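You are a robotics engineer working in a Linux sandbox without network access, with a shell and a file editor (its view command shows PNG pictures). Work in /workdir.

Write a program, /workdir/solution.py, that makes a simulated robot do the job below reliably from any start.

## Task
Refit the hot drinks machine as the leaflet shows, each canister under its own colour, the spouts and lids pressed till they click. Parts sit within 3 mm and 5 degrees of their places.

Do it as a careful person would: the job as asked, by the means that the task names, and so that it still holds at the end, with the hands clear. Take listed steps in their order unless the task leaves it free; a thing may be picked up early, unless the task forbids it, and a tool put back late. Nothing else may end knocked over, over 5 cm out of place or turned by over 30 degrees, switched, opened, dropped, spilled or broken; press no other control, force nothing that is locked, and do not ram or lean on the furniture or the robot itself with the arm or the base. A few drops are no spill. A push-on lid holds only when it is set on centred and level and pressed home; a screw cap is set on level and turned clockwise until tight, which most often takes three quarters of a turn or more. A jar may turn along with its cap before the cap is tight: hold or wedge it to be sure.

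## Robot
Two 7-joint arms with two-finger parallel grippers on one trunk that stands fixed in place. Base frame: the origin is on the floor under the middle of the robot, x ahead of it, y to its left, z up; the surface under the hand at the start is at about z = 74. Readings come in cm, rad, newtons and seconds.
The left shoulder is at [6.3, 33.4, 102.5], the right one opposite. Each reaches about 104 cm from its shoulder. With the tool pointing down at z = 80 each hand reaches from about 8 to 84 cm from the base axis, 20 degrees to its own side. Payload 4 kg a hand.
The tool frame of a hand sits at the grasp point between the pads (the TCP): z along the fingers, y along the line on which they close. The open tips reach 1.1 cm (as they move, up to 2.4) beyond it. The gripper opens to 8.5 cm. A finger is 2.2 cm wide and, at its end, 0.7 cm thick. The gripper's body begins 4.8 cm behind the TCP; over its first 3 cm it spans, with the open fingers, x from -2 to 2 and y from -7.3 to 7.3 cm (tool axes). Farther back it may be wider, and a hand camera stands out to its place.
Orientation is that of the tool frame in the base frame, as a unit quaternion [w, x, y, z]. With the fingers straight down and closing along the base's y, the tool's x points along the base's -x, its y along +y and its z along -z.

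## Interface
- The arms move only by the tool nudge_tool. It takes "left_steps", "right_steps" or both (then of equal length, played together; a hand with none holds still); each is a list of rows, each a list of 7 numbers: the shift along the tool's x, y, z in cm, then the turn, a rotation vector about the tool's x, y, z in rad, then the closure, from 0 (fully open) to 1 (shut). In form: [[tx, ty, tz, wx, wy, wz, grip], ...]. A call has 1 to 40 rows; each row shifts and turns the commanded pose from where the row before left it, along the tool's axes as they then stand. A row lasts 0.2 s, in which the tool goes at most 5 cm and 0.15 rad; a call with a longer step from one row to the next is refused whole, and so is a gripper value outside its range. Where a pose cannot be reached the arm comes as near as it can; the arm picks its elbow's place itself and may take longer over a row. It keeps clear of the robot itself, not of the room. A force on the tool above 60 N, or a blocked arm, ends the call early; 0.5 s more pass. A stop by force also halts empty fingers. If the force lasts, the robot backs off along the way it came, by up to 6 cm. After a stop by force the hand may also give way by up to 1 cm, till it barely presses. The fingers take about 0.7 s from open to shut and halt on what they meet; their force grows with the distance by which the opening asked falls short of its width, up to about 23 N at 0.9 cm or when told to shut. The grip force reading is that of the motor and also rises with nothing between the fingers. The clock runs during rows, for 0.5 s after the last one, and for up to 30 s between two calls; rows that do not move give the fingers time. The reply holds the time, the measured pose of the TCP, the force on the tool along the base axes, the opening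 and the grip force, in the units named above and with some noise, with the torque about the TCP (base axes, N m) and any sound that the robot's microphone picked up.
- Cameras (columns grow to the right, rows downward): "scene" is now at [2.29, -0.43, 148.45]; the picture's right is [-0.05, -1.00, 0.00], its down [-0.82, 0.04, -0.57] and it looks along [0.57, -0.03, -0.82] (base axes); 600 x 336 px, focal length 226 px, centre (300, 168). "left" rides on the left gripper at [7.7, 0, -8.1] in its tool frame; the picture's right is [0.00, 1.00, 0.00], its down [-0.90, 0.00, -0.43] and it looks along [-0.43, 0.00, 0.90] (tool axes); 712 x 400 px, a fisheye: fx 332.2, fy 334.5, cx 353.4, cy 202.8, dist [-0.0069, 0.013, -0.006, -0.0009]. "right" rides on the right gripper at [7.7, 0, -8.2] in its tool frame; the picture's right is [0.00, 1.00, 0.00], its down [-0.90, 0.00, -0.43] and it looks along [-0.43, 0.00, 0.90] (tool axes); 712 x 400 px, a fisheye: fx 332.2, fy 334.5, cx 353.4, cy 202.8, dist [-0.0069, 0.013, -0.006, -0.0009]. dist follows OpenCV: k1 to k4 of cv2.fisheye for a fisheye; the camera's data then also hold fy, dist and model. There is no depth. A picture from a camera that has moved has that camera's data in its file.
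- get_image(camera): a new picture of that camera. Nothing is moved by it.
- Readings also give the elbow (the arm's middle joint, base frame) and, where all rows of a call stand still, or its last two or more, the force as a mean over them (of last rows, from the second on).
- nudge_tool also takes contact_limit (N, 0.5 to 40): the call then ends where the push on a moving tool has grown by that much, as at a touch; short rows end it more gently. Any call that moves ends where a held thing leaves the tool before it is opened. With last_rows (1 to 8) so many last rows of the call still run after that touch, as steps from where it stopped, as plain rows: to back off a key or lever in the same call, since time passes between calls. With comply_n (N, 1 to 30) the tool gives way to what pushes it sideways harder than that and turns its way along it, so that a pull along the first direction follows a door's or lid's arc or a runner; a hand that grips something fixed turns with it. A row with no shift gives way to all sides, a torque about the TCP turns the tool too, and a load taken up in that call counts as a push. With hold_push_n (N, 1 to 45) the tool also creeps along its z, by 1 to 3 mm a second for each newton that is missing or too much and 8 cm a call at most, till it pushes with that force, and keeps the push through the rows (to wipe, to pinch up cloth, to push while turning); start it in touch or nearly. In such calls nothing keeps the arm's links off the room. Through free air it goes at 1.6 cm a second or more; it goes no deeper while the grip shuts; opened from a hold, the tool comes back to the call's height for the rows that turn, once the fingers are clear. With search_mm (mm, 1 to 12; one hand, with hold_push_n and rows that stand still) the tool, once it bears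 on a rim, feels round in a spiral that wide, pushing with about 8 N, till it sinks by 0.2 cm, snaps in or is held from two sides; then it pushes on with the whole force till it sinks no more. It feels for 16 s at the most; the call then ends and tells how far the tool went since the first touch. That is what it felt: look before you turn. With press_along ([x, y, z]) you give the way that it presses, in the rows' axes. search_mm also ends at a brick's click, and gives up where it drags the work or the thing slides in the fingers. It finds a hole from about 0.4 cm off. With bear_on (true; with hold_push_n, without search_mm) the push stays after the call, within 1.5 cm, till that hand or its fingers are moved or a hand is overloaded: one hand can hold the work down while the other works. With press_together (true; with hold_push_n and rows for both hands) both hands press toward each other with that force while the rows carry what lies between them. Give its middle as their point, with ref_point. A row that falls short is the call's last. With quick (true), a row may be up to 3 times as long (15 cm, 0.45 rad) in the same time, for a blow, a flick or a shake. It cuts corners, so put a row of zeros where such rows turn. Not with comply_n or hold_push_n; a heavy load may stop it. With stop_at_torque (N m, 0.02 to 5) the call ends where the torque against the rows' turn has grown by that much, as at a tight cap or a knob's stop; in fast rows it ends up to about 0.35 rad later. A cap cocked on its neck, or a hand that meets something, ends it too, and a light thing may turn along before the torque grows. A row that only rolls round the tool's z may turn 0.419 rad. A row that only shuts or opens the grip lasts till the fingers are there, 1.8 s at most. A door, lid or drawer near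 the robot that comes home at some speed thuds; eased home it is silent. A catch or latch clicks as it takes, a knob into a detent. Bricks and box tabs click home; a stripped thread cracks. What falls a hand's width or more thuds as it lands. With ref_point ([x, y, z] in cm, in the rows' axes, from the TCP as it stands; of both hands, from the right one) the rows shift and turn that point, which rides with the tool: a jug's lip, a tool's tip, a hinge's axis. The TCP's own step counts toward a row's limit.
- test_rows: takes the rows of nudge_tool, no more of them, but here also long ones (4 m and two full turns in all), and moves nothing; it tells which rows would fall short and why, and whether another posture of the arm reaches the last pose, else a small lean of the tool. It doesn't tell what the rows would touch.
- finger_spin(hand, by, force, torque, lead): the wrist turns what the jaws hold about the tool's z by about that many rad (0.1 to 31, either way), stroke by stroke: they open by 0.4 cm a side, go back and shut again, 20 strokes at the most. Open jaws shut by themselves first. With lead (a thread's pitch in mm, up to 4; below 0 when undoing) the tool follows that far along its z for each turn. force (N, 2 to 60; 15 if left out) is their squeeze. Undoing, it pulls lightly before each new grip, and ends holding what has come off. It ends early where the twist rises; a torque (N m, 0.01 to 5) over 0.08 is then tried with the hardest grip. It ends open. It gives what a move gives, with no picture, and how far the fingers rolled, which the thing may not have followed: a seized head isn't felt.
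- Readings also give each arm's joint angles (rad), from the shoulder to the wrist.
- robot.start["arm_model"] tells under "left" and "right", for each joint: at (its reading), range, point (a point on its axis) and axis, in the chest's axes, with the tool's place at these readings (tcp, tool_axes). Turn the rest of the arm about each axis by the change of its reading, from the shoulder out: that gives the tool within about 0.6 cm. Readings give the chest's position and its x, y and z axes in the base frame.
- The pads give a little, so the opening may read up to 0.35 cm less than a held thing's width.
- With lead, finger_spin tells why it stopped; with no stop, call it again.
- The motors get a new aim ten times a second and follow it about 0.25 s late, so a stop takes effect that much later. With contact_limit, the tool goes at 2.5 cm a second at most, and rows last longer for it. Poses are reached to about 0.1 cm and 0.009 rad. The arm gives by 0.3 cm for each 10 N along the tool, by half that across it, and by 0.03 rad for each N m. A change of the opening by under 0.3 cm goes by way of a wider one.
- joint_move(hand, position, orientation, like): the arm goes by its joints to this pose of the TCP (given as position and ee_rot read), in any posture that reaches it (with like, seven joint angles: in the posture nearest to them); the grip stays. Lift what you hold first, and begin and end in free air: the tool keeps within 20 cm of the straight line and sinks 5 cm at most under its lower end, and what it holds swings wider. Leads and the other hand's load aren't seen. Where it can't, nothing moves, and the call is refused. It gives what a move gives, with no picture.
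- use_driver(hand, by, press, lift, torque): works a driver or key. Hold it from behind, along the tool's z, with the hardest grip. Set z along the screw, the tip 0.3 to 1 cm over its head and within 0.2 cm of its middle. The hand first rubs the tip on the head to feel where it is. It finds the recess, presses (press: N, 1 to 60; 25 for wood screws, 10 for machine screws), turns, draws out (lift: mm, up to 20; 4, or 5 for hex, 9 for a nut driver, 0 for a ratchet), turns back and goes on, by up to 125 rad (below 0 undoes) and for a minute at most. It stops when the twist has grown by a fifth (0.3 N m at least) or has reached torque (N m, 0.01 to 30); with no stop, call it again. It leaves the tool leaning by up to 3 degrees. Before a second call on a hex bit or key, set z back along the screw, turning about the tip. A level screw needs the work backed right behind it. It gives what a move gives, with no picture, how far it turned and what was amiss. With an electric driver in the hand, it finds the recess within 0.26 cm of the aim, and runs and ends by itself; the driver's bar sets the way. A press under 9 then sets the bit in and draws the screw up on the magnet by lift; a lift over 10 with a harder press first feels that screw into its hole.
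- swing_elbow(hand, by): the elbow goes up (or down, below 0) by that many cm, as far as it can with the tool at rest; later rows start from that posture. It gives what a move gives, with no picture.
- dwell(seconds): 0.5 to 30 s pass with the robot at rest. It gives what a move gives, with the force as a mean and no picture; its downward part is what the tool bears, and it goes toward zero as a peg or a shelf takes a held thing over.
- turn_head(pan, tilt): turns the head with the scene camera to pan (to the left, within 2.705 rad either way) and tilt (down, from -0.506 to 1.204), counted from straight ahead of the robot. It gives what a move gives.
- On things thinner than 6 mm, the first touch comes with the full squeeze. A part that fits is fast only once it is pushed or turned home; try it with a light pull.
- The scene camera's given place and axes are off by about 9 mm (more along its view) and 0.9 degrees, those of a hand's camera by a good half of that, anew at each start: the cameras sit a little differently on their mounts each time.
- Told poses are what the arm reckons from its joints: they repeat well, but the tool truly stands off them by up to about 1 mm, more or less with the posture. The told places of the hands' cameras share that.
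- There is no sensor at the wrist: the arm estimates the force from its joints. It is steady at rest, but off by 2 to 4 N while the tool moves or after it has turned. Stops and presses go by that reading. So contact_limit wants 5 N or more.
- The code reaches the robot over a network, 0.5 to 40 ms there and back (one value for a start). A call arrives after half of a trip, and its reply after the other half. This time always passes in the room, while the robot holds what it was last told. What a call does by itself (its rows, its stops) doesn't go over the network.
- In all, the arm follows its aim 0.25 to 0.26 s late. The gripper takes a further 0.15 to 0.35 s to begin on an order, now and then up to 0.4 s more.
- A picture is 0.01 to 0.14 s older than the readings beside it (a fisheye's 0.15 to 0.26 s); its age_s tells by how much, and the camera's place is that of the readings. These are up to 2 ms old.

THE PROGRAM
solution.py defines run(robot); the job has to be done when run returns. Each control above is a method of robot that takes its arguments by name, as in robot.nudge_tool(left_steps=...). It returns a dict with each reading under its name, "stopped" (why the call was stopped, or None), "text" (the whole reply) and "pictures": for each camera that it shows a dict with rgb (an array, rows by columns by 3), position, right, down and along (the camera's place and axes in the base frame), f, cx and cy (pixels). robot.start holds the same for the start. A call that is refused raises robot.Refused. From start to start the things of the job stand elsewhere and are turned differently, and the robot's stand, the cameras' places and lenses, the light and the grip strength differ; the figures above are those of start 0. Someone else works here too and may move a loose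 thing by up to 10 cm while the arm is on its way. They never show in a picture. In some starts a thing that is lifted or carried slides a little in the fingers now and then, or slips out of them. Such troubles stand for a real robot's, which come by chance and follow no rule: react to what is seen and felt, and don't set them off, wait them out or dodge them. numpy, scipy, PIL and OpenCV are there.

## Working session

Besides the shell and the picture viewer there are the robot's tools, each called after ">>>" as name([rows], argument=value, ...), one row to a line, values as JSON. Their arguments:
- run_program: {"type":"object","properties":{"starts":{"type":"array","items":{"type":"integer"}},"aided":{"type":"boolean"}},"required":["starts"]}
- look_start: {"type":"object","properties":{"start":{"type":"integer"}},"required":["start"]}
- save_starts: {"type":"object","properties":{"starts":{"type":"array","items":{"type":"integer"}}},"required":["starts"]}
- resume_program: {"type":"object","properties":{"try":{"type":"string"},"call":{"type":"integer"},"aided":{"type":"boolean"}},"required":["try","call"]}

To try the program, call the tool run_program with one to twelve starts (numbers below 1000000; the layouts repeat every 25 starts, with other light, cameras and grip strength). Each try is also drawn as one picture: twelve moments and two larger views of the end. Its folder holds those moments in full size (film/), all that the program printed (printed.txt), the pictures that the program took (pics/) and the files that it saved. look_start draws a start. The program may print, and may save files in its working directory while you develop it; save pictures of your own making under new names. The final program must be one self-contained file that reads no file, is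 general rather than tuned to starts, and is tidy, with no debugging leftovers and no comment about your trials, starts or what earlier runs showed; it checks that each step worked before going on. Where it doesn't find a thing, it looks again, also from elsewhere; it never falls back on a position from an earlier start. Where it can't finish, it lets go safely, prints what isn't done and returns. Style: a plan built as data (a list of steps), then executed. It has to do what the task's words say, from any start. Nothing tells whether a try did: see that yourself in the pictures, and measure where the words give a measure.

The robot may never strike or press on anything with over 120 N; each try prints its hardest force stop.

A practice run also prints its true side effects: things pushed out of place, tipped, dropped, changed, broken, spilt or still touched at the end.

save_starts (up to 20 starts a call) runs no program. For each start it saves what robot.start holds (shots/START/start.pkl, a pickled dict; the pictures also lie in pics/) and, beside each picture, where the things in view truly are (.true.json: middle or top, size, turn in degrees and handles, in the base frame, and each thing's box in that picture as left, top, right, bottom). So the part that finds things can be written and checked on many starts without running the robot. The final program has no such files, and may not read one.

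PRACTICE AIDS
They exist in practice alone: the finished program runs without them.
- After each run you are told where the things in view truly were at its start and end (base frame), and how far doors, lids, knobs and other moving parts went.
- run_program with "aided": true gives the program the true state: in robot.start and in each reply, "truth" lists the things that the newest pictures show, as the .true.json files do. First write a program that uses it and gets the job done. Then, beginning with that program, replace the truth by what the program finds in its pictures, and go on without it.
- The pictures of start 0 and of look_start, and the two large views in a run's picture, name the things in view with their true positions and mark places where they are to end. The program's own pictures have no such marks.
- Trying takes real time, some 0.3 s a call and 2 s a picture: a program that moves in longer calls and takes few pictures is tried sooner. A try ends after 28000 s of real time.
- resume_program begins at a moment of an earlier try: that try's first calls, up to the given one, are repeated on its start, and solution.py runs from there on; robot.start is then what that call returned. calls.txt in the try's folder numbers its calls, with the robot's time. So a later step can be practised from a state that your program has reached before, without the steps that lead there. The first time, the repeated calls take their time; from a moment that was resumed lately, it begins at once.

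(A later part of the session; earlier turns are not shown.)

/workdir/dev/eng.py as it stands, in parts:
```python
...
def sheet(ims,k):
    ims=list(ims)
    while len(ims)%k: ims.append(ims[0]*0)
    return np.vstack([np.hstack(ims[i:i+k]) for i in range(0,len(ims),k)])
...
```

>>> run_program(starts=[200,201,202,203,204,205,206,207,208,209,210,211], aided=false)

```text
start 200: the program ran to its end; ended at 740 s after 349 calls; force stops 0; side effects: none; picture: runs/022_start200/film.png
truly, at the start (base frame, cm): mixing funnel middle [56.1, -19.3, 76.2], turned -81.0 degrees; steam trap middle [47.0, -14.6, 74.9], turned -129.0 degrees; tea canister middle [63.7, 20.4, 79.2], turned 73.0 degrees; powder chute middle [39.2, 8.8, 76.2], turned 141.0 degrees; mixing funnel middle [56.7, -28.2, 76.2], turned -84.0 degrees; steam trap middle [47.2, -30.9, 74.9], turned -86.0 degrees; coffee canister middle [46.9, 16.7, 79.2], turned 92.0 degrees; powder chute middle [52.6, 30.2, 76.2], turned -3.0 degrees; drip tray middle [37.2, -23.9, 75.3], turned -88.0 degrees; drip grille middle [36.8, -4.3, 75.0], turned 91.0 degrees; whipper spout middle [66.8, -37.8, 76.3], turned 114.0 degrees; canister lid middle [40.1, 27.9, 75.2], turned -16.0 degrees; whipper spout middle [47.1, -38.9, 76.3], turned -94.0 degrees; canister lid middle [77.2, 34.3, 75.2], turned 82.0 degrees
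truly, at the end (base frame, cm): mixing funnel middle [51.8, 4.4, 89.6], turned -70.0 degrees; steam trap middle [51.8, -4.3, 92.1], turned 114.0 degrees; tea canister middle [60.6, 4.5, 98.8], turned -90.0 degrees; powder chute middle [53.0, -4.3, 94.5], turned -90.0 degrees; mixing funnel middle [51.8, -4.3, 89.6], turned -49.0 degrees; steam trap middle [51.8, 4.4, 92.1], turned -56.0 degrees; coffee canister middle [60.7, -4.4, 98.8], turned -90.0 degrees; powder chute middle [53.0, 4.4, 94.5], turned -90.0 degrees; drip tray middle [49.7, -0.1, 76.5], turned 90.0 degrees; drip grille middle [49.8, -0.1, 78.1], turned 90.0 degrees; canister lid middle [61.9, 4.5, 104.8], turned 90.0 degrees; canister lid middle [62.1, -4.4, 104.8], turned 90.0 degrees; peanut bar middle [41.5, -58.5, 74.8], turned 5.0 degrees; snack box left front ear middle [38.1, -76.5, 74.1], turned to -0.0 degrees (shut 90.0, open 0.0); snack box left inner wall middle [48.0, -68.3, 74.1], turned to 0.0 degrees (shut 90.0, open 0.0); snack box left wall top middle [48.0, -72.0, 74.1], turned to 0.0 degrees (shut 90.0, open 0.0)
truly, parts that move: snack box left front ear turns from 90 (shut) to 0 (open) degrees: -0 at the start, -0 to -0 on the way, -0 at the end; snack box left inner wall turns from 90 (shut) to 0 (open) degrees: 0 at the start, 0 to 0 on the way, 0 at the end; snack box left wall top turns from 90 (shut) to 0 (open) degrees: 0 at the start, 0 to 0 on the way, 0 at the end

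start 201: the program ran to its end; ended at 935 s after 394 calls; force stops 0; side effects: none; picture: runs/022_start201/film.png
truly, at the start (base frame, cm): mixing funnel middle [56.9, -17.2, 76.2], turned -128.0 degrees; steam trap middle [47.8, -19.1, 74.9], turned -98.0 degrees; tea canister middle [63.5, 13.6, 79.2], turned -79.0 degrees; powder chute middle [36.2, 36.1, 76.2], turned -2.0 degrees; mixing funnel middle [64.0, -33.8, 76.2], turned 88.0 degrees; steam trap middle [55.6, -31.7, 74.9], turned 62.0 degrees; coffee canister middle [83.7, 18.7, 79.2], turned 175.0 degrees; powder chute middle [59.3, 34.2, 76.2], turned 75.0 degrees; drip tray middle [38.3, -16.3, 75.3], turned 85.0 degrees; drip grille middle [37.4, 22.5, 75.0], turned 87.0 degrees; whipper spout middle [45.4, -38.5, 76.3], turned 70.0 degrees; canister lid middle [48.7, 26.7, 75.2], turned -4.0 degrees; whipper spout middle [66.4, -13.1, 76.3], turned 59.0 degrees; canister lid middle [37.7, 0.9, 75.2], turned -9.0 degrees; spout holder middle [65.0, -22.5, 75.7], turned -90.0 degrees
truly, at the end (base frame, cm): mixing funnel middle [51.8, -4.4, 89.6], turned 157.0 degrees; steam trap middle [51.8, 4.4, 92.1], turned -82.0 degrees; tea canister middle [60.6, 4.4, 98.8], turned -90.0 degrees; powder chute middle [53.0, -4.5, 94.5], turned -90.0 degrees; mixing funnel middle [51.8, 4.4, 89.6], turned 58.0 degrees; steam trap middle [51.8, -4.4, 92.1], turned 32.0 degrees; coffee canister middle [60.6, -4.5, 98.8], turned -90.0 degrees; powder chute middle [53.0, 4.4, 94.5], turned -90.0 degrees; drip tray middle [49.7, 0.1, 76.5], turned -90.0 degrees; drip grille middle [49.8, 0.0, 78.1], turned -90.0 degrees; canister lid middle [61.9, -4.5, 104.8], turned -90.0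 degrees; canister lid middle [61.9, 4.4, 104.8], turned 90.0 degrees; peanut bar middle [41.5, -58.5, 74.8], turned 5.0 degrees; snack box left front ear middle [38.1, -76.5, 74.1], turned to -0.0 degrees (shut 90.0, open 0.0); snack box left inner wall middle [48.0, -68.3, 74.1], turned to 0.0 degrees (shut 90.0, open 0.0); idli middle [51.2, 66.3, 75.5], turned -90.0 degrees
truly, parts that move: snack box left front ear turns from 90 (shut) to 0 (open) degrees: -0 at the start, -0 to -0 on the way, -0 at the end; snack box left inner wall turns from 90 (shut) to 0 (open) degrees: 0 at the start, 0 to 0 on the way, 0 at the end
drip tray: the fingers met something at the drip tray
drip tray: the drip tray has been moved

start 202: the program ran to its end; ended at 696 s after 337 calls; force stops 0; side effects: none; picture: runs/022_start202/film.png
truly, at the start (base frame, cm): mixing funnel middle [45.8, 0.8, 76.2], turned 16.0 degrees; steam trap middle [36.7, -3.8, 74.9], turned -94.0 degrees; tea canister middle [61.4, 30.8, 79.2], turned 80.0 degrees; powder chute middle [27.9, 25.2, 76.2], turned -163.0 degrees; mixing funnel middle [57.9, -22.3, 76.2], turned -69.0 degrees; steam trap middle [38.7, -16.5, 74.9], turned -77.0 degrees; coffee canister middle [63.7, 41.5, 79.2], turned -98.0 degrees; powder chute middle [43.5, 47.5, 76.2], turned 91.0 degrees; drip tray middle [27.7, -8.5, 75.3], turned -87.0 degrees; drip grille middle [28.5, 10.6, 75.0], turned -97.0 degrees; whipper spout middle [60.5, -2.4, 76.3], turned -98.0 degrees; canister lid middle [38.5, 34.3, 75.2], turned -96.0 degrees; whipper spout middle [60.9, -9.4, 76.3], turned -176.0 degrees; canister lid middle [28.8, 45.1, 75.2], turned 20.0 degrees; spout holder middle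 [55.0, -7.5, 75.7], turned -90.0 degrees
truly, at the end (base frame, cm): mixing funnel middle [41.8, 10.6, 89.6], turned -59.0 degrees; steam trap middle [41.8, 19.3, 92.1], turned -79.0 degrees; tea canister middle [50.6, 19.5, 98.8], turned -90.0 degrees; powder chute middle [42.9, 10.6, 94.5], turned -90.0 degrees; mixing funnel middle [41.8, 19.3, 89.6], turned -54.0 degrees; steam trap middle [41.7, 10.6, 92.1], turned -77.0 degrees; coffee canister middle [50.7, 10.5, 98.8], turned -90.0 degrees; powder chute middle [43.0, 19.4, 94.5], turned -90.0 degrees; drip tray middle [39.7, 14.9, 76.5], turned 90.0 degrees; drip grille middle [39.8, 14.8, 78.1], turned -90.0 degrees; canister lid middle [52.0, 19.5, 104.8], turned 89.0 degrees; canister lid middle [52.0, 10.5, 104.8], turned 89.0 degrees; snack box left front ear middle [28.1, -61.5, 74.1], turned to -0.0 degrees (shut 90.0, open 0.0); snack box front wall middle [28.0, -75.0, 74.1], turned to 0.0 degrees (shut 90.0, open 0.0); idli middle [41.2, 65.7, 75.5], turned -90.0 degrees; snack box left outer wall middle [38.0, -60.8, 74.1], turned to 0.0 degrees (shut 90.0, open 0.0)
truly, parts that move: snack box left front ear turns from 90 (shut) to 0 (open) degrees: -0 at the start, -0 to -0 on the way, -0 at the end; snack box front wall turns from 90 (shut) to 0 (open) degrees: 0 at the start, 0 to 0 on the way, 0 at the end; snack box left outer wall turns from 90 (shut) to 0 (open) degrees: 0 at the start, 0 to 0 on the way, 0 at the end

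start 203: the program ran to its end; ended at 736 s after 345 calls; force stops 0; side effects: none; picture: runs/022_start203/film.png
truly, at the start (base frame, cm): mixing funnel middle [57.1, 11.3, 76.2], turned 152.0 degrees; steam trap middle [46.6, 12.1, 74.9], turned 13.0 degrees; tea canister middle [66.7, 40.4, 79.2], turned -114.0 degrees; powder chute middle [36.0, 44.3, 76.2], turned -3.0 degrees; mixing funnel middle [54.4, -13.4, 76.2], turned -101.0 degrees; steam trap middle [55.0, 1.5, 74.9], turned 133.0 degrees; coffee canister middle [74.0, 54.5, 79.2], turned -132.0 degrees; powder chute middle [52.1, 45.5, 76.2], turned -67.0 degrees; drip tray middle [40.4, -6.4, 75.3], turned -125.0 degrees; drip grille middle [37.9, 25.3, 75.0], turned -84.0 degrees; whipper spout middle [65.0, -10.0, 76.3], turned 52.0 degrees; canister lid middle [40.8, 62.1, 75.3], turned -5.0 degrees; whipper spout middle [68.3, -1.6, 76.3], turned 82.0 degrees; canister lid middle [50.8, 56.8, 75.2], turned 169.0 degrees; spout holder middle [65.0, 2.5, 75.7], turned -90.0 degrees
truly, at the end (base frame, cm): mixing funnel middle [51.9, 20.6, 89.6], turned 77.0 degrees; steam trap middle [51.9, 20.5, 92.1], turned 102.0 degrees; tea canister middle [60.6, 29.5, 98.8], turned -90.0 degrees; powder chute middle [53.1, 20.5, 94.5], turned -90.0 degrees; mixing funnel middle [51.8, 29.4, 89.6], turned 78.0 degrees; steam trap middle [51.8, 29.4, 92.1], turned 162.0 degrees; coffee canister middle [60.6, 20.5, 98.8], turned -90.0 degrees; powder chute middle [52.9, 29.4, 94.5], turned -90.0 degrees; drip tray middle [49.7, 24.9, 76.5], turned 90.0 degrees; drip grille middle [49.8, 24.9, 78.1], turned -90.0 degrees; canister lid middle [61.9, 20.5, 104.8], turned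 90.0 degrees; whipper spout middle [51.8, 20.6, 85.9], turned 82.0 degrees; canister lid middle [61.9, 29.5, 104.8], turned -90.0 degrees; snack box front wall middle [38.0, -65.0, 74.1], turned to 0.0 degrees (shut 90.0, open 0.0); snack box right front ear middle [38.1, -78.5, 74.1], turned to -0.0 degrees (shut 90.0, open 0.0); snack box left front ear middle [38.1, -51.5, 74.1], turned to -0.0 degrees (shut 90.0, open 0.0)
truly, parts that move: snack box front wall turns from 90 (shut) to 0 (open) degrees: 0 at the start, 0 to 0 on the way, 0 at the end; snack box right front ear turns from 90 (shut) to 0 (open) degrees: -0 at the start, -0 to -0 on the way, -0 at the end; snack box left front ear turns from 90 (shut) to 0 (open) degrees: -0 at the start, -0 to -0 on the way, -0 at the end

start 204: the program ran to its end; ended at 1434 s after 643 calls; force stops 0; side effects: none; picture: runs/022_start204/film.png
truly, at the start (base frame, cm): mixing funnel middle [64.8, 0.6, 76.2], turned -91.0 degrees; steam trap middle [60.2, -17.9, 74.9], turned -161.0 degrees; tea canister middle [86.2, 36.2, 79.2], turned 180.0 degrees; powder chute middle [60.7, 43.5, 76.2], turned 16.0 degrees; mixing funnel middle [64.0, -9.9, 76.2], turned -90.0 degrees; steam trap middle [57.3, -1.8, 74.9], turned 7.0 degrees; coffee canister middle [70.2, 37.0, 79.2], turned 158.0 degrees; powder chute middle [77.7, 48.7, 76.2], turned 106.0 degrees; drip tray middle [47.5, -10.5, 75.3], turned -89.0 degrees; drip grille middle [50.0, 15.7, 75.0], turned -96.0 degrees; whipper spout middle [75.1, -11.5, 76.8], turned 25.0 degrees; canister lid middle [58.0, 32.2, 75.2], turned -98.0 degrees; whipper spout middle [56.2, -9.3, 76.3], turned -32.0 degrees; canister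 lid middle [49.1, 42.8, 75.2], turned -53.0 degrees
truly, at the end (base frame, cm): mixing funnel middle [61.8, 10.6, 89.6], turned -165.0 degrees; steam trap middle [61.7, 10.5, 92.1], turned -162.0 degrees; tea canister middle [70.5, 19.4, 98.8], turned -90.0 degrees; powder chute middle [63.0, 19.4, 94.5], turned -87.0 degrees; mixing funnel middle [61.8, 19.4, 89.6], turned -60.0 degrees; steam trap middle [61.8, 19.4, 92.1], turned -8.0 degrees; coffee canister middle [70.6, 10.7, 98.8], turned -90.0 degrees; powder chute middle [62.9, 10.5, 94.5], turned -90.0 degrees; drip tray middle [59.7, 14.9, 76.5], turned -90.0 degrees; drip grille middle [59.8, 14.9, 78.1], turned -90.0 degrees; whipper spout middle [61.8, 10.6, 85.9], turned 38.0 degrees; canister lid middle [71.9, 10.7, 104.8], turned -90.0 degrees; whipper spout middle [61.8, 19.4, 85.9], turned 148.0 degrees; canister lid middle [71.9, 19.4, 104.8], turned 90.0 degrees; snack box left front ear middle [48.1, -61.5, 74.1], turned to -0.0 degrees (shut 90.0, open 0.0); snack box front wall middle [48.0, -75.0, 74.1], turned to 0.0 degrees (shut 90.0, open 0.0)
truly, parts that move: snack box left front ear turns from 90 (shut) to 0 (open) degrees: -0 at the start, -0 to -0 on the way, -0 at the end; snack box front wall turns from 90 (shut) to 0 (open) degrees: 0 at the start, 0 to 0 on the way, 0 at the end; snack box left inner wall turns from 90 (shut) to 0 (open) degrees: 0 at the start, 0 to 0 on the way, 0 at the end
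steam trap: stopped in row 7 (left hand): the held thing left the tool; the commanded pose is now the measured one
tea canister: the tea canister has been moved
tea canister: the tea canister has been moved
chute: the chute can't be set down as it is held
chute: the chute isn't in the fingers as it should be
chute: the chute isn't in the fingers as it should be
chute: the chute isn't in the fingers as it should be
chute: the chute isn't in the fingers as it should be
chute: the chute isn't in the fingers as it should be
chute: the chute isn't in the fingers as it should be
chute: the chute isn't in the fingers as it should be
chute: the chute isn't in the fingers as it should be
chute: the chute isn't in the fingers as it should be
chute: the chute can't be set down as it is held

start 205: the program ran to its end; ended at 945 s after 440 calls; force stops 0; side effects: none; picture: runs/022_start205/film.png
truly, at the start (base frame, cm): mixing funnel middle [56.4, -23.0, 76.2], turned 86.0 degrees; steam trap middle [47.0, -16.9, 74.9], turned -94.0 degrees; tea canister middle [84.8, 9.3, 79.2], turned 96.0 degrees; powder chute middle [34.8, 21.5, 76.2], turned 10.0 degrees; mixing funnel middle [50.0, -33.8, 76.2], turned -128.0 degrees; steam trap middle [61.6, -35.8, 74.9], turned -4.0 degrees; coffee canister middle [79.1, 31.5, 79.2], turned -96.0 degrees; powder chute middle [33.9, 32.7, 76.2], turned -91.0 degrees; drip tray middle [37.7, -20.5, 75.3], turned -93.0 degrees; drip grille middle [38.4, 0.6, 75.0], turned 108.0 degrees; whipper spout middle [56.4, -16.0, 76.3], turned -58.0 degrees; canister lid middle [59.2, 21.8, 75.2], turned -16.0 degrees; whipper spout middle [65.0, -27.0, 76.9], turned -90.0 degrees; canister lid middle [44.0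, 23.3, 75.2], turned 13.0 degrees; spout holder middle [65.0, -22.5, 75.7], turned -90.0 degrees
truly, at the end (base frame, cm): mixing funnel middle [51.8, 4.4, 89.6], turned 102.0 degrees; steam trap middle [51.8, -4.4, 92.1], turned -130.0 degrees; tea canister middle [60.6, 4.4, 98.8], turned -90.0 degrees; powder chute middle [52.9, 4.5, 94.5], turned -90.0 degrees; mixing funnel middle [51.8, -4.4, 89.6], turned -99.0 degrees; steam trap middle [51.8, 4.5, 92.1], turned 26.0 degrees; coffee canister middle [60.6, -4.4, 98.8], turned -90.0 degrees; powder chute middle [52.9, -4.3, 94.5], turned -90.0 degrees; drip tray middle [49.7, 0.0, 76.5], turned 90.0 degrees; drip grille middle [49.8, -0.1, 78.1], turned 90.0 degrees; canister lid middle [61.9, 4.4, 104.8], turned 89.0 degrees; canister lid middle [61.9, -4.4, 104.8], turned -90.0 degrees; peanut bar middle [41.5, -58.5, 74.8], turned 5.0 degrees; snack box left front ear middle [38.1, -76.5, 74.1], turned to -0.0 degrees (shut 90.0, open 0.0); snack box left inner wall middle [48.0, -68.3, 74.1], turned to 0.0 degrees (shut 90.0, open 0.0); idli middle [51.2, 66.3, 75.5], turned -90.0 degrees
truly, parts that move: snack box left front ear turns from 90 (shut) to 0 (open) degrees: -0 at the start, -0 to -0 on the way, -0 at the end; snack box left inner wall turns from 90 (shut) to 0 (open) degrees: 0 at the start, 0 to 0 on the way, 0 at the end; snack box left wall top turns from 90 (shut) to 0 (open) degrees: 0 at the start, 0 to 0 on the way, 0 at the end
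steam trap: stopped in row 9 (right hand): the held thing left the tool; the commanded pose is now the measured one
tea canister: the tea canister isn't in the fingers as it should be

start 206: the program ran to its end; ended at 753 s after 348 calls; force stops 0; side effects: none; picture: runs/022_start206/film.png
truly, at the start (base frame, cm): mixing funnel middle [52.1, -5.0, 76.2], turned -87.0 degrees; steam trap middle [43.6, -7.4, 74.9], turned -77.0 degrees; tea canister middle [60.4, 28.5, 79.2], turned -108.0 degrees; powder chute middle [47.2, 45.1, 76.2], turned 144.0 degrees; mixing funnel middle [42.3, -31.3, 76.2], turned 155.0 degrees; steam trap middle [44.7, -21.0, 74.9], turned 146.0 degrees; coffee canister middle [59.1, 42.1, 79.2], turned 61.0 degrees; powder chute middle [32.8, 42.8, 76.2], turned 133.0 degrees; drip tray middle [33.1, -6.2, 75.3], turned -91.0 degrees; drip grille middle [34.8, 12.1, 75.0], turned -103.0 degrees; whipper spout middle [59.0, -2.6, 76.3], turned 16.0 degrees; canister lid middle [31.3, 30.5, 75.2], turned -163.0 degrees; whipper spout middle [61.0, -26.6, 76.3], turned -145.0 degrees; canister lid middle [44.7, 28.8, 75.2], turned -81.0 degrees; spout holder middle [60.0, -12.5, 75.7], turned -90.0 degrees
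truly, at the end (base frame, cm): mixing funnel middle [46.8, 5.6, 89.6], turned -162.0 degrees; steam trap middle [46.7, 14.4, 92.1], turned -107.0 degrees; tea canister middle [55.7, 14.4, 98.8], turned -90.0 degrees; powder chute middle [47.9, 5.6, 94.5], turned -90.0 degrees; mixing funnel middle [46.8, 14.4, 89.6], turned -175.0 degrees; steam trap middle [46.8, 5.5, 92.1], turned 151.0 degrees; coffee canister middle [55.7, 5.6, 98.8], turned -91.0 degrees; powder chute middle [47.9, 14.4, 94.5], turned -90.0 degrees; drip tray middle [44.7, 9.9, 76.5], turned -90.0 degrees; drip grille middle [44.8, 10.0, 78.1], turned -90.0 degrees; canister lid middle [57.0, 5.5, 104.8], turned 89.0 degrees; canister lid middle [57.0, 14.4, 104.8], turned 89.0 degrees; snack box left front ear middle [33.1, -66.5, 74.1], turned to -0.0 degrees (shut 90.0, open 0.0); snack box front wall middle [33.0, -80.0, 74.1], turned to 0.0 degrees (shut 90.0, open 0.0); idli middle [46.2, 68.5, 75.5], turned -90.0 degrees; snack box left outer wall middle [43.0, -65.8, 74.1], turned to 0.0 degrees (shut 90.0, open 0.0)
truly, parts that move: snack box left front ear turns from 90 (shut) to 0 (open) degrees: -0 at the start, -0 to -0 on the way, -0 at the end; snack box front wall turns from 90 (shut) to 0 (open) degrees: 0 at the start, 0 to 0 on the way, 0 at the end; snack box left inner wall turns from 90 (shut) to 0 (open) degrees: 0 at the start, 0 to 0 on the way, 0 at the end; snack box left outer wall turns from 90 (shut) to 0 (open) degrees: 0 at the start, 0 to 0 on the way, 0 at the end; snack box left wall top turns from 90 (shut) to 0 (open) degrees: 0 at the start, 0 to 0 on the way, 0 at the end

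start 207: the program ran to its end; ended at 780 s after 356 calls; force stops 0; side effects: none; picture: runs/022_start207/film.png
truly, at the start (base frame, cm): mixing funnel middle [29.2, 21.1, 76.2], turned 1.0 degrees; steam trap middle [38.4, 11.7, 74.9], turned 139.0 degrees; tea canister middle [44.8, 55.4, 79.2], turned -68.0 degrees; powder chute middle [46.1, 66.4, 76.2], turned 95.0 degrees; mixing funnel middle [53.9, 0.4, 76.2], turned -48.0 degrees; steam trap middle [43.1, -0.4, 74.9], turned -163.0 degrees; coffee canister middle [70.6, 55.8, 79.2], turned 135.0 degrees; powder chute middle [25.8, 61.3, 76.2], turned -102.0 degrees; drip tray middle [27.6, 6.5, 75.3], turned 86.0 degrees; drip grille middle [29.9, 35.8, 75.0], turned 81.0 degrees; whipper spout middle [50.1, 17.8, 76.3], turned 19.0 degrees; canister lid middle [29.5, 52.4, 75.2], turned -118.0 degrees; whipper spout middle [45.8, 23.3, 76.3], turned 90.0 degrees; canister lid middle [28.9, 72.3, 75.3], turned -134.0 degrees; spout holder middle [55.0, 12.5, 75.7], turned -90.0 degrees
truly, at the end (base frame, cm): steam trap middle [41.7, 39.5, 92.1], turned 124.0 degrees; tea canister middle [50.6, 39.4, 98.8], turned -90.0 degrees; powder chute middle [42.8, 39.5, 94.5], turned -90.0 degrees; mixing funnel middle [41.8, 39.5, 89.6], turned -75.0 degrees; steam trap middle [41.7, 30.6, 92.1], turned -133.0 degrees; coffee canister middle [50.7, 30.7, 98.8], turned -90.0 degrees; powder chute middle [43.0, 30.6, 94.5], turned -90.0 degrees; drip tray middle [39.7, 35.1, 76.5], turned -90.0 degrees; drip grille middle [39.8, 35.2, 78.1], turned 90.0 degrees; canister lid middle [52.1, 30.7, 104.8], turned 90.0 degrees; canister lid middle [51.9, 39.4, 104.8], turned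 90.0 degrees; snack box right front ear middle [28.1, -68.5, 74.1], turned to -0.0 degrees (shut 90.0, open 0.0); snack box right outer wall middle [38.0, -69.2, 74.1], turned to 0.0 degrees (shut 90.0, open 0.0); snack box front wall middle [28.0, -55.0, 74.1], turned to 0.0 degrees (shut 90.0, open 0.0); snack box right wall top middle [38.0, -73.0, 74.1], turned to 0.0 degrees (shut 90.0, open 0.0); snack box right inner wall middle [38.0, -76.7, 74.1], turned to 0.0 degrees (shut 90.0, open 0.0)
truly, parts that move: snack box right front ear turns from 90 (shut) to 0 (open) degrees: -0 at the start, -0 to -0 on the way, -0 at the end; snack box right outer wall turns from 90 (shut) to 0 (open) degrees: 0 at the start, 0 to 0 on the way, 0 at the end; snack box front wall turns from 90 (shut) to 0 (open) degrees: 0 at the start, 0 to 0 on the way, 0 at the end; snack box right wall top turns from 90 (shut) to 0 (open) degrees: 0 at the start, 0 to 0 on the way, 0 at the end; snack box right inner wall turns from 90 (shut) to 0 (open) degrees: 0 at the start, 0 to 0 on the way, 0 at the end
funnel: the funnel has been moved
funnel: the funnel has been moved

start 208: the program ran to its end; ended at 864 s after 390 calls; force stops 0; side effects: none; picture: runs/022_start208/film.png
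truly, at the start (base frame, cm): mixing funnel middle [57.4, -32.3, 76.2], turned 91.0 degrees; steam trap middle [53.9, -18.6, 74.9], turned -86.0 degrees; tea canister middle [73.5, 13.6, 79.2], turned -99.0 degrees; powder chute middle [42.6, 24.7, 76.2], turned 95.0 degrees; mixing funnel middle [62.6, -23.7, 76.2], turned 14.0 degrees; steam trap middle [57.9, -46.4, 74.9], turned 65.0 degrees; coffee canister middle [70.2, 26.1, 79.2], turned 90.0 degrees; powder chute middle [57.5, 28.0, 76.2], turned 90.0 degrees; drip tray middle [42.9, -32.5, 75.3], turned -98.0 degrees; drip grille middle [43.6, -7.4, 75.0], turned 81.0 degrees; whipper spout middle [74.5, -27.1, 75.6], turned -71.0 degrees; canister lid middle [47.8, 8.2, 75.2], turned -53.0 degrees; whipper spout middle [74.6, -32.9, 76.3], turned 89.0 degrees; canister lid middle [55.5, 20.0, 75.2], turned 97.0 degrees
truly, at the end (base frame, cm): mixing funnel middle [56.8, -0.6, 89.6], turned 121.0 degrees; steam trap middle [56.8, -9.4, 92.1], turned -177.0 degrees; tea canister middle [65.6, -0.6, 98.8], turned -90.0 degrees; powder chute middle [58.0, -0.7, 94.5], turned -90.0 degrees; mixing funnel middle [56.8, -9.4, 89.6], turned 44.0 degrees; steam trap middle [56.8, -0.6, 92.1], turned 51.0 degrees; coffee canister middle [65.6, -9.4, 98.8], turned -90.0 degrees; powder chute middle [58.0, -9.4, 94.5], turned -90.0 degrees; drip tray middle [54.7, -5.0, 76.5], turned 90.0 degrees; drip grille middle [54.8, -5.1, 78.1], turned 90.0 degrees; canister lid middle [66.9, -0.6, 104.8], turned -90.0 degrees; canister lid middle [66.9, -9.4, 104.8], turned 90.0 degrees; peanut bar middle [46.5, -63.5, 74.8], turned 5.0 degrees; snack box left front ear middle [43.1, -81.5, 74.1], turned to -0.0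 degrees (shut 90.0, open 0.0); snack box left inner wall middle [53.0, -73.3, 74.1], turned to 0.0 degrees (shut 90.0, open 0.0); snack box left wall top middle [53.0, -77.0, 74.1], turned to 0.0 degrees (shut 90.0, open 0.0)
truly, parts that move: snack box left front ear turns from 90 (shut) to 0 (open) degrees: -0 at the start, -0 to -0 on the way, -0 at the end; snack box left inner wall turns from 90 (shut) to 0 (open) degrees: 0 at the start, 0 to 0 on the way, 0 at the end; snack box left wall top turns from 90 (shut) to 0 (open) degrees: 0 at the start, 0 to 0 on the way, 0 at the end

start 209: the program ran to its end; ended at 1032 s after 448 calls; force stops 0; side effects: none; picture: runs/022_start209/film.png
truly, at the start (base frame, cm): mixing funnel middle [54.7, -46.0, 76.2], turned 59.0 degrees; steam trap middle [55.0, -26.7, 74.9], turned 140.0 degrees; tea canister middle [65.7, 3.7, 79.2], turned -87.0 degrees; powder chute middle [68.7, 21.1, 76.2], turned -76.0 degrees; mixing funnel middle [65.7, -46.5, 76.2], turned -90.0 degrees; steam trap middle [56.6, -37.1, 74.9], turned -90.0 degrees; coffee canister middle [80.6, 13.5, 79.2], turned 92.0 degrees; powder chute middle [39.3, 14.4, 76.2], turned -29.0 degrees; drip tray middle [42.7, -33.8, 75.3], turned -83.0 degrees; drip grille middle [44.5, -8.9, 75.0], turned -97.0 degrees; whipper spout middle [74.1, -22.2, 76.3], turned -89.0 degrees; canister lid middle [52.4, 8.7, 75.2], turned 156.0 degrees; whipper spout middle [68.6, -30.4, 76.7], turned -124.0 degrees; canister lid middle [49.8, 20.8, 75.2], turned -102.0 degrees
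truly, at the end (base frame, cm): mixing funnel middle [56.8, -5.6, 89.6], turned 44.0 degrees; steam trap middle [56.7, -14.3, 92.1], turned 81.0 degrees; tea canister middle [65.7, -5.6, 98.8], turned -90.0 degrees; powder chute middle [58.0, -5.6, 94.5], turned -90.0 degrees; mixing funnel middle [56.8, -14.3, 89.6], turned -118.0 degrees; steam trap middle [56.9, -5.6, 92.1], turned -120.0 degrees; coffee canister middle [65.6, -14.3, 98.8], turned -90.0 degrees; powder chute middle [57.9, -14.3, 94.5], turned -90.0 degrees; drip tray middle [54.7, -10.0, 76.5], turned -90.0 degrees; drip grille middle [54.8, -10.0, 78.1], turned -90.0 degrees; canister lid middle [66.9, -14.3, 104.8], turned 90.0 degrees; canister lid middle [67.0, -5.6, 104.8], turned -90.0 degrees; peanut bar middle [46.5, -68.5, 74.8], turned 5.0 degrees; snack box left front ear middle [43.1, -86.5, 74.1], turned to -0.0 degrees (shut 90.0, open 0.0)
truly, parts that move: snack box left front ear turns from 90 (shut) to 0 (open) degrees: -0 at the start, -0 to -0 on the way, -0 at the end
tea canister: stopped in row 14 (left hand): the held thing left the tool; the commanded pose is now the measured one
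tea canister: stopped in row 12 (left hand): the held thing left the tool; the commanded pose is now the measured one

start 210: the program ran to its end; ended at 970 s after 434 calls; force stops 0; side effects: none; picture: runs/022_start210/film.png
truly, at the start (base frame, cm): mixing funnel middle [62.5, -2.8, 76.2], turned 22.0 degrees; steam trap middle [49.5, -26.9, 74.9], turned 161.0 degrees; tea canister middle [59.4, 23.5, 79.2], turned 93.0 degrees; powder chute middle [40.4, 31.5, 76.2], turned -23.0 degrees; mixing funnel middle [60.3, -12.1, 76.2], turned -101.0 degrees; steam trap middle [52.3, -17.7, 74.9], turned -91.0 degrees; coffee canister middle [82.5, 31.4, 79.2], turned 10.0 degrees; powder chute middle [42.9, 42.8, 76.2], turned -3.0 degrees; drip tray middle [43.2, -13.0, 75.3], turned -92.0 degrees; drip grille middle [42.6, 15.4, 75.0], turned -97.0 degrees; whipper spout middle [66.1, -26.6, 76.3], turned 3.0 degrees; canister lid middle [67.3, 37.3, 75.2], turned 89.0 degrees; whipper spout middle [73.0, -23.4, 76.3], turned -14.0 degrees; canister lid middle [54.7, 34.2, 75.2], turned -63.0 degrees; spout holder middle [70.0, -12.5, 75.7], turned -90.0 degrees
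truly, at the end (base frame, cm): mixing funnel middle [56.8, 5.6, 89.6], turned -59.0 degrees; steam trap middle [56.7, 5.6, 92.1], turned 176.0 degrees; tea canister middle [65.6, 14.5, 98.8], turned -90.0 degrees; powder chute middle [58.0, 14.3, 94.5], turned -89.0 degrees; mixing funnel middle [56.8, 14.4, 89.6], turned -101.0 degrees; steam trap middle [56.8, 14.3, 92.1], turned -96.0 degrees; coffee canister middle [65.6, 5.5, 98.8], turned -90.0 degrees; powder chute middle [57.9, 5.5, 94.5], turned -93.0 degrees; drip tray middle [54.7, 9.9, 76.5], turned -90.0 degrees; drip grille middle [54.8, 9.8, 78.1], turned -90.0 degrees; canister lid middle [66.9, 5.5, 104.8], turned 90.0 degrees; canister lid middle [66.9, 14.5, 104.8], turned 90.0 degrees; snack box left front ear middle [43.1, -66.5, 74.1], turned to -0.0 degrees (shut 90.0, open 0.0); snack box front wall middle [43.0, -80.0, 74.1], turned to 0.0 degrees (shut 90.0, open 0.0); peanut bar middle [46.5, -48.5, 74.8], turned 5.0 degrees; snack box left outer wall middle [53.0, -65.8, 74.1], turned to 0.0 degrees (shut 90.0, open 0.0)
truly, parts that move: snack box left front ear turns from 90 (shut) to 0 (open) degrees: -0 at the start, -0 to -0 on the way, -0 at the end; snack box front wall turns from 90 (shut) to 0 (open) degrees: 0 at the start, 0 to 0 on the way, 0 at the end; snack box left inner wall turns from 90 (shut) to 0 (open) degrees: 0 at the start, 0 to 0 on the way, 0 at the end; snack box left outer wall turns from 90 (shut) to 0 (open) degrees: 0 at the start, 0 to 0 on the way, 0 at the end
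steam trap: stopped in row 11 (left hand): the held thing left the tool; the commanded pose is now the measured one
chute: the chute has been moved

start 211: the program ran to its end; ended at 1009 s after 435 calls; force stops 0; side effects: none; picture: runs/022_start211/film.png
truly, at the start (base frame, cm): mixing funnel middle [62.0, -22.9, 76.2], turned -99.0 degrees; steam trap middle [51.5, -19.5, 74.9], turned -99.0 degrees; tea canister middle [74.4, 10.0, 79.2], turned -111.0 degrees; powder chute middle [40.9, 10.8, 76.2], turned 26.0 degrees; mixing funnel middle [56.0, -41.9, 76.2], turned -162.0 degrees; steam trap middle [73.9, -41.3, 74.9], turned -87.0 degrees; coffee canister middle [81.5, 23.1, 79.2], turned 48.0 degrees; powder chute middle [49.2, 29.4, 76.2], turned -168.0 degrees; drip tray middle [41.8, -31.0, 75.3], turned -94.0 degrees; drip grille middle [43.4, -4.6, 75.0], turned -95.0 degrees; whipper spout middle [68.9, -17.1, 76.3], turned -24.0 degrees; canister lid middle [52.2, 9.6, 75.2], turned -98.0 degrees; whipper spout middle [45.0, -18.8, 76.3], turned 1.0 degrees; canister lid middle [58.4, 25.7, 75.2], turned 37.0 degrees
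truly, at the end (base frame, cm): steam trap middle [56.8, -9.4, 92.1], turned 140.0 degrees; tea canister middle [65.7, -0.6, 98.8], turned -90.0 degrees; powder chute middle [58.0, -9.4, 94.5], turned -90.0 degrees; mixing funnel middle [56.8, -0.6, 89.6], turned 180.0 degrees; steam trap middle [56.8, -0.6, 92.1], turned -103.0 degrees; coffee canister middle [65.6, -9.4, 98.8], turned -90.0 degrees; powder chute middle [58.1, -0.7, 94.5], turned -90.0 degrees; drip tray middle [54.7, -5.0, 76.5], turned 90.0 degrees; drip grille middle [54.8, -4.9, 78.1], turned -90.0 degrees; canister lid middle [67.0, -0.6, 104.8], turned -90.0 degrees; whipper spout middle [56.8, -0.6, 85.9], turned 19.0 degrees; canister lid middle [66.9, -9.4, 104.8], turned -90.0 degrees; peanut bar middle [46.5, -63.5, 74.8], turned 5.0 degrees; snack box left front ear middle [43.1, -81.5, 74.1], turned to -0.0 degrees (shut 90.0, open 0.0); snack box left inner wall middle [53.0, -73.3, 74.1], turned to 0.0 degrees (shut 90.0, open 0.0); idli middle [56.2, 61.3, 75.5], turned -90.0 degrees
truly, parts that move: snack box left front ear turns from 90 (shut) to 0 (open) degrees: -0 at the start, -0 to -0 on the way, -0 at the end; snack box left inner wall turns from 90 (shut) to 0 (open) degrees: 0 at the start, 0 to 0 on the way, 0 at the end
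spout: stopped in row 28 (right hand): the held thing left the tool; the commanded pose is now the measured one
```

```bash
cd /workdir; ls runs/022_start204; ls runs/022_start204/pics | wc -l; cat dev/calls.py; cat dev/pics.py; sed -n 400,420p runs/022_start204/calls.txt | cut -c1-200
```

```text
calls.txt
film
film.png
pics
printed.txt
solution.py
372
import sys,pickle,numpy as np
log=pickle.load(open(f'/workdir/runs/{sys.argv[1]}/log.pkl','rb'))[1]
for i in range(int(sys.argv[2]),int(sys.argv[3])+1):
    n,k,r=log[i-1]
    if isinstance(r,tuple): print(i,n,r); continue
    if n=='get_image':
        if len(sys.argv)>4: print(i,'img',[(t['centre'],t['tilt'],t['yaw']) for t in r.get('truth') or [] if sys.argv[4] in t['name']])
        continue
    if n=='test_rows': print(i,n,r['text'][:200]); continue
    h='left' if 'left_steps' in k or k.get('hand')=='left' else 'right'; rows=k.get(h+'_steps',[])
    print(i,n,h,len(rows),{a:b for a,b in k.items() if 'steps' not in a and a not in('position','orientation','like')},r['time_s'],r[h+'_position'],r[h+'_force'],r[h+'_grip_width'],r.get('heard'),r['stopped'])
from eng import *
run=sys.argv[1]; calls=[int(c) for c in sys.argv[2:]]
W,V=runworld(run)
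ims=[]
for c in calls:
    v=min(V,key=lambda v:abs(v.call-c)); im=(255*(v.rgb/255.)**.7).astype(np.uint8)[::-1,::-1].copy(); cv2.putText(im,str(v.call),(60,30),0,1,(255,0,0),2); ims.append(im)
show(sheet(ims,2))
400 963.2 s nudge_tool
401 963.2 s get_image
402 963.7 s test_rows
403 970.3 s nudge_tool
404 973.4 s nudge_tool
405 976.0 s nudge_tool
406 977.4 s nudge_tool
407 979.5 s nudge_tool
408 979.5 s get_image
409 986.2 s test_rows
410 987.5 s nudge_tool
411 987.6 s get_image
412 991.6 s nudge_tool
413 991.6 s get_image
414 993.0 s nudge_tool
415 993.0 s get_image
416 996.4 s nudge_tool
417 996.5 s test_rows
418 1002.9 s nudge_tool
419 1003.0 s get_image
420 1005.9 s nudge_tool
```

View /workdir/runs/022_start204/film.png

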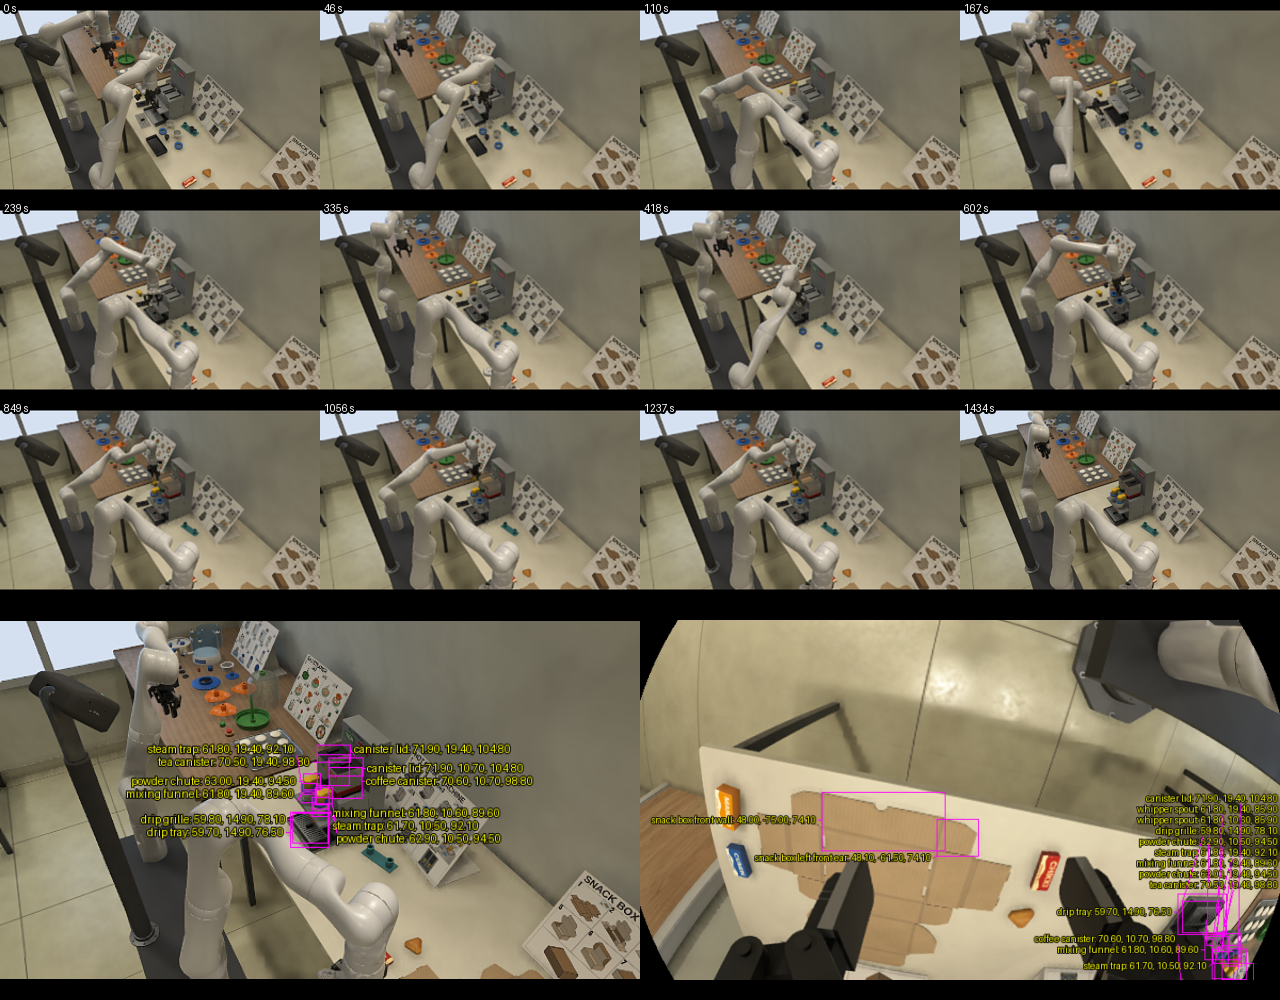

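```bash
cd /workdir; ls runs/022_start204/pics | grep png | tr '\n' ' '; cat dev/rec.py; cat dev/py; ls dev
```

```text
000_left.png 000_right.png 000_scene.png 006_left.png 011_left.png 016_left.png 020_left.png 023_left.png 031_right.png 034_right.png 038_right.png 042_right.png 045_right.png 054_left.png 056_left.png 059_left.png 064_left.png 066_left.png 086_right.png 092_right.png 094_right.png 096_right.png 102_right.png 104_right.png 123_right.png 133_left.png 135_left.png 137_left.png 143_left.png 145_left.png 151_left.png 160_right.png 162_right.png 165_right.png 169_right.png 171_right.png 177_right.png 186_left.png 188_left.png 190_left.png 196_left.png 198_left.png 202_left.png 210_right.png 213_right.png 215_right.png 220_right.png 222_right.png 227_right.png 235_left.png 237_left.png 239_left.png 243_left.png 245_left.png 250_left.png 254_left.png 256_left.png 258_left.png 272_right.png 276_right.png 280_right.png 288_left.png 291_left.png 293_left.png 297_left.png 299_left.png 303_left.png 308_left.png 312_left.png 316_left.png 318_left.png 320_left.png 324_left.png 329_left.png 335_left.png 337_left.png 339_left.png 343_left.png 345_left.png 349_left.png 353_left.png 355_left.png 357_left.png 362_left.png 364_left.png 368_left.png 374_left.png 376_left.png 378_left.png 382_left.png 384_left.png 388_left.png 392_left.png 394_left.png 396_left.png 400_left.png 403_left.png 410_left.png 414_left.png 416_left.png 418_left.png 422_left.png 424_left.png 426_left.png 433_left.png 436_left.png 439_left.png 441_left.png 445_left.png 447_left.png 449_left.png 456_left.png 459_left.png 461_left.png 463_left.png 468_left.png 470_left.png 472_left.png 479_left.png 482_left.png 484_left.png 486_left.png 490_left.png 492_left.png 494_left.png 502_left.png 505_left.png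 507_left.png 509_left.png 513_left.png 515_left.png 517_left.png 524_left.png 528_left.png 530_left.png 532_left.png 536_left.png 538_left.png 540_left.png 547_left.png 550_left.png 552_left.png 554_left.png 559_left.png 561_left.png 563_left.png 570_left.png 573_left.png 575_left.png 577_left.png 581_left.png 583_left.png 585_left.png 593_left.png 596_left.png 598_left.png 600_left.png 604_left.png 606_left.png 608_left.png 615_left.png 618_left.png 620_left.png 622_left.png 626_left.png 630_left.png 637_left.png 640_left.png 642_left.png 644_left.png 649_left.png 651_left.png 655_left.png 659_left.png 661_left.png 663_left.png 668_left.png 670_left.png 672_left.png 677_left.png 681_left.png 683_left.png 685_left.png 689_left.png 691_left.png 696_left.png 

# ---- development recorder
import pickle as _pickle, time as _time, traceback as _traceback
_run = run
def note(*a):
    with open('notes.txt', 'a') as f: print('%4.0f #%d' % (RECORDER.now, len(RECORDER.log)), *a, file=f)
_NAMES = {'drip tray':'drip tray','drip grille':'grille','whipper spout':'spout','mixing funnel':'funnel','steam trap':'steam trap','tea canister':'tea canister','coffee canister':'coffee canister','powder chute':'chute','canister lid':'lid','spout holder':'spout holder'}
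def truth(kind, pose):
    best = None
    c = apply(pose, (-1.35 * ('canister' in kind.name) + 1.2 * (kind.name == 'chute'), 0, {'drip tray':1.3,'grille':1,'spout':2.3,'funnel':2.2,'steam trap':.9,'chute':2.2,'lid':1.25}.get(kind.name, 5.25)))
    for t in RECORDER.truth:
        if _NAMES.get(t['name']) == kind.name:
            d = c - t['centre']
            if best is None or np.linalg.norm(d) < np.linalg.norm(best[0]): best = d, t
    if best is None: return ''
    return 'ERR %.2f %.2f %.2f yaw %.0f tilt %d' % (*best[0], wrap((yaw_of(pose) - best[1]['yaw'] - 90) * kind.folds) / max(1, kind.folds), best[1]['tilt'])
def snapshot(job):
    w = job.world
    with open('worlds.pkl', 'ab') as f:
        _pickle.dump(dict(call=len(RECORDER.log), machine=w.machine, worktop=w.worktop, leaflet=w.room[-1].corners[0, 0], parts=[(p.kind.name, p.pose, p.step and PLAN.index(p.step)) for p in w.parts],
            hands=[dict(pose=h.pose, joints=h.joints, mount=h.mount, opening=h.opening, closure=h.closure, load=h.load and w.parts.index(h.load), grasp=h.grasp and (h.grasp.tool, h.grasp.point, h.grasp.width)) for h in w.hands], failures=job.planner.failures), f)
class _Recorder:
    truth = []
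    def __init__(s, robot): s._r = robot; s.start = robot.start; s.Refused = robot.Refused; s.log = []; s.spent = {}
    def __getattr__(s, name):
        def call(**k):
            t = _time.time()
            try: r = getattr(s._r, name)(**k)
            except s._r.Refused as e: s.log.append((name, k, ('refused', str(e)))); raise
            s.spent[name] = s.spent.get(name, 0) + _time.time() - t
            s.log.append((name, k, r))
            if name == 'get_image': s.truth = r.get('truth') or []
            if 'time_s' in r: s.now = r['time_s']
            return r
        return call
def run(robot):
    np.set_printoptions(suppress=True, linewidth=200, precision=3)
    global RECORDER
    rec = RECORDER = _Recorder(robot); t = _time.time(); rec.now = 0
    try: _run(rec)
    except Exception: _traceback.print_exc(); print(_traceback.format_exc())
    print('real %.0f s, sim %.0f s, calls %d' % (_time.time() - t, rec.now, len(rec.log)), {k: round(v) for k, v in rec.spent.items()})
    def pack(r):
        if not isinstance(r, dict) or not r.get('pictures'): return r
        return {**r, 'pictures': {c: {**p, 'rgb': cv2.imencode('.png', np.asarray(p['rgb'], np.uint8))[1]} for c, p in r['pictures'].items()}}
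    _pickle.dump((pack(robot.start), [(n, k, pack(r)) for n, k, r in rec.log]), open('log.pkl', 'wb'))
#!/bin/bash
cd /workdir/dev; OMP_NUM_THREADS=1 PYTHONPATH=$PYTHONPATH:/workdir/dev exec python3 "$@"
ba.py
base.py
bundle.pkl
bundle.py
cal0.pkl
cal0b.pkl
cal0c.pkl
cal_010_start1.pkl
cal_011_start17.pkl
cal_011_start18.pkl
cal_011_start2.pkl
cal_011_start20.pkl
cal_011_start22.pkl
cal_011_start4.pkl
cal_011_start5.pkl
cal_011_start7.pkl
cal_011_start8.pkl
cal_011_start9.pkl
calls.py
cam.py
ch.py
coarse.py
det.py
detdrop.py
dims.py
drop.py
drop2.py
drop3.py
drops
e1.py
eng.py
errs.py
falltest.py
fitm.py
fitp.py
kinsurvey.py
lint.py
loads
loadtest.py
lowtest.py
machines.pkl
mkdrops.py
mkloads.py
pics.py
plantest.py
prep.py
py
rd.py
rec.py
slides.py
slips.py
slips2.py
sub.py
surveys
t.py
t1.py
t2.py
t3.py
t4.py
t5.py
t6.py
verdict.py
```

```bash
cd /workdir; cat > dev/sheet.py <<'E'
import sys,glob,cv2,numpy as np
run=sys.argv[1]; ims=[]
for n in sys.argv[2:]:
    f=glob.glob(f'/workdir/runs/{run}/pics/{int(n):03d}_*.png')[0]
    im=cv2.imread(f); im=(255*(im/255.)**.75).astype(np.uint8)[::-1,::-1].copy(); cv2.putText(im,n,(60,30),0,1,(0,0,255),2); ims.append(im)
while len(ims)%2: ims.append(np.zeros_like(ims[0]))
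cv2.imwrite('/workdir/pics/sheet.png',np.vstack([np.hstack(ims[i:i+2]) for i in range(0,len(ims),2)]))
E
python3 dev/sheet.py 022_start204 394 396 400 403 410 414 418 422
```

```text
(no output)
```

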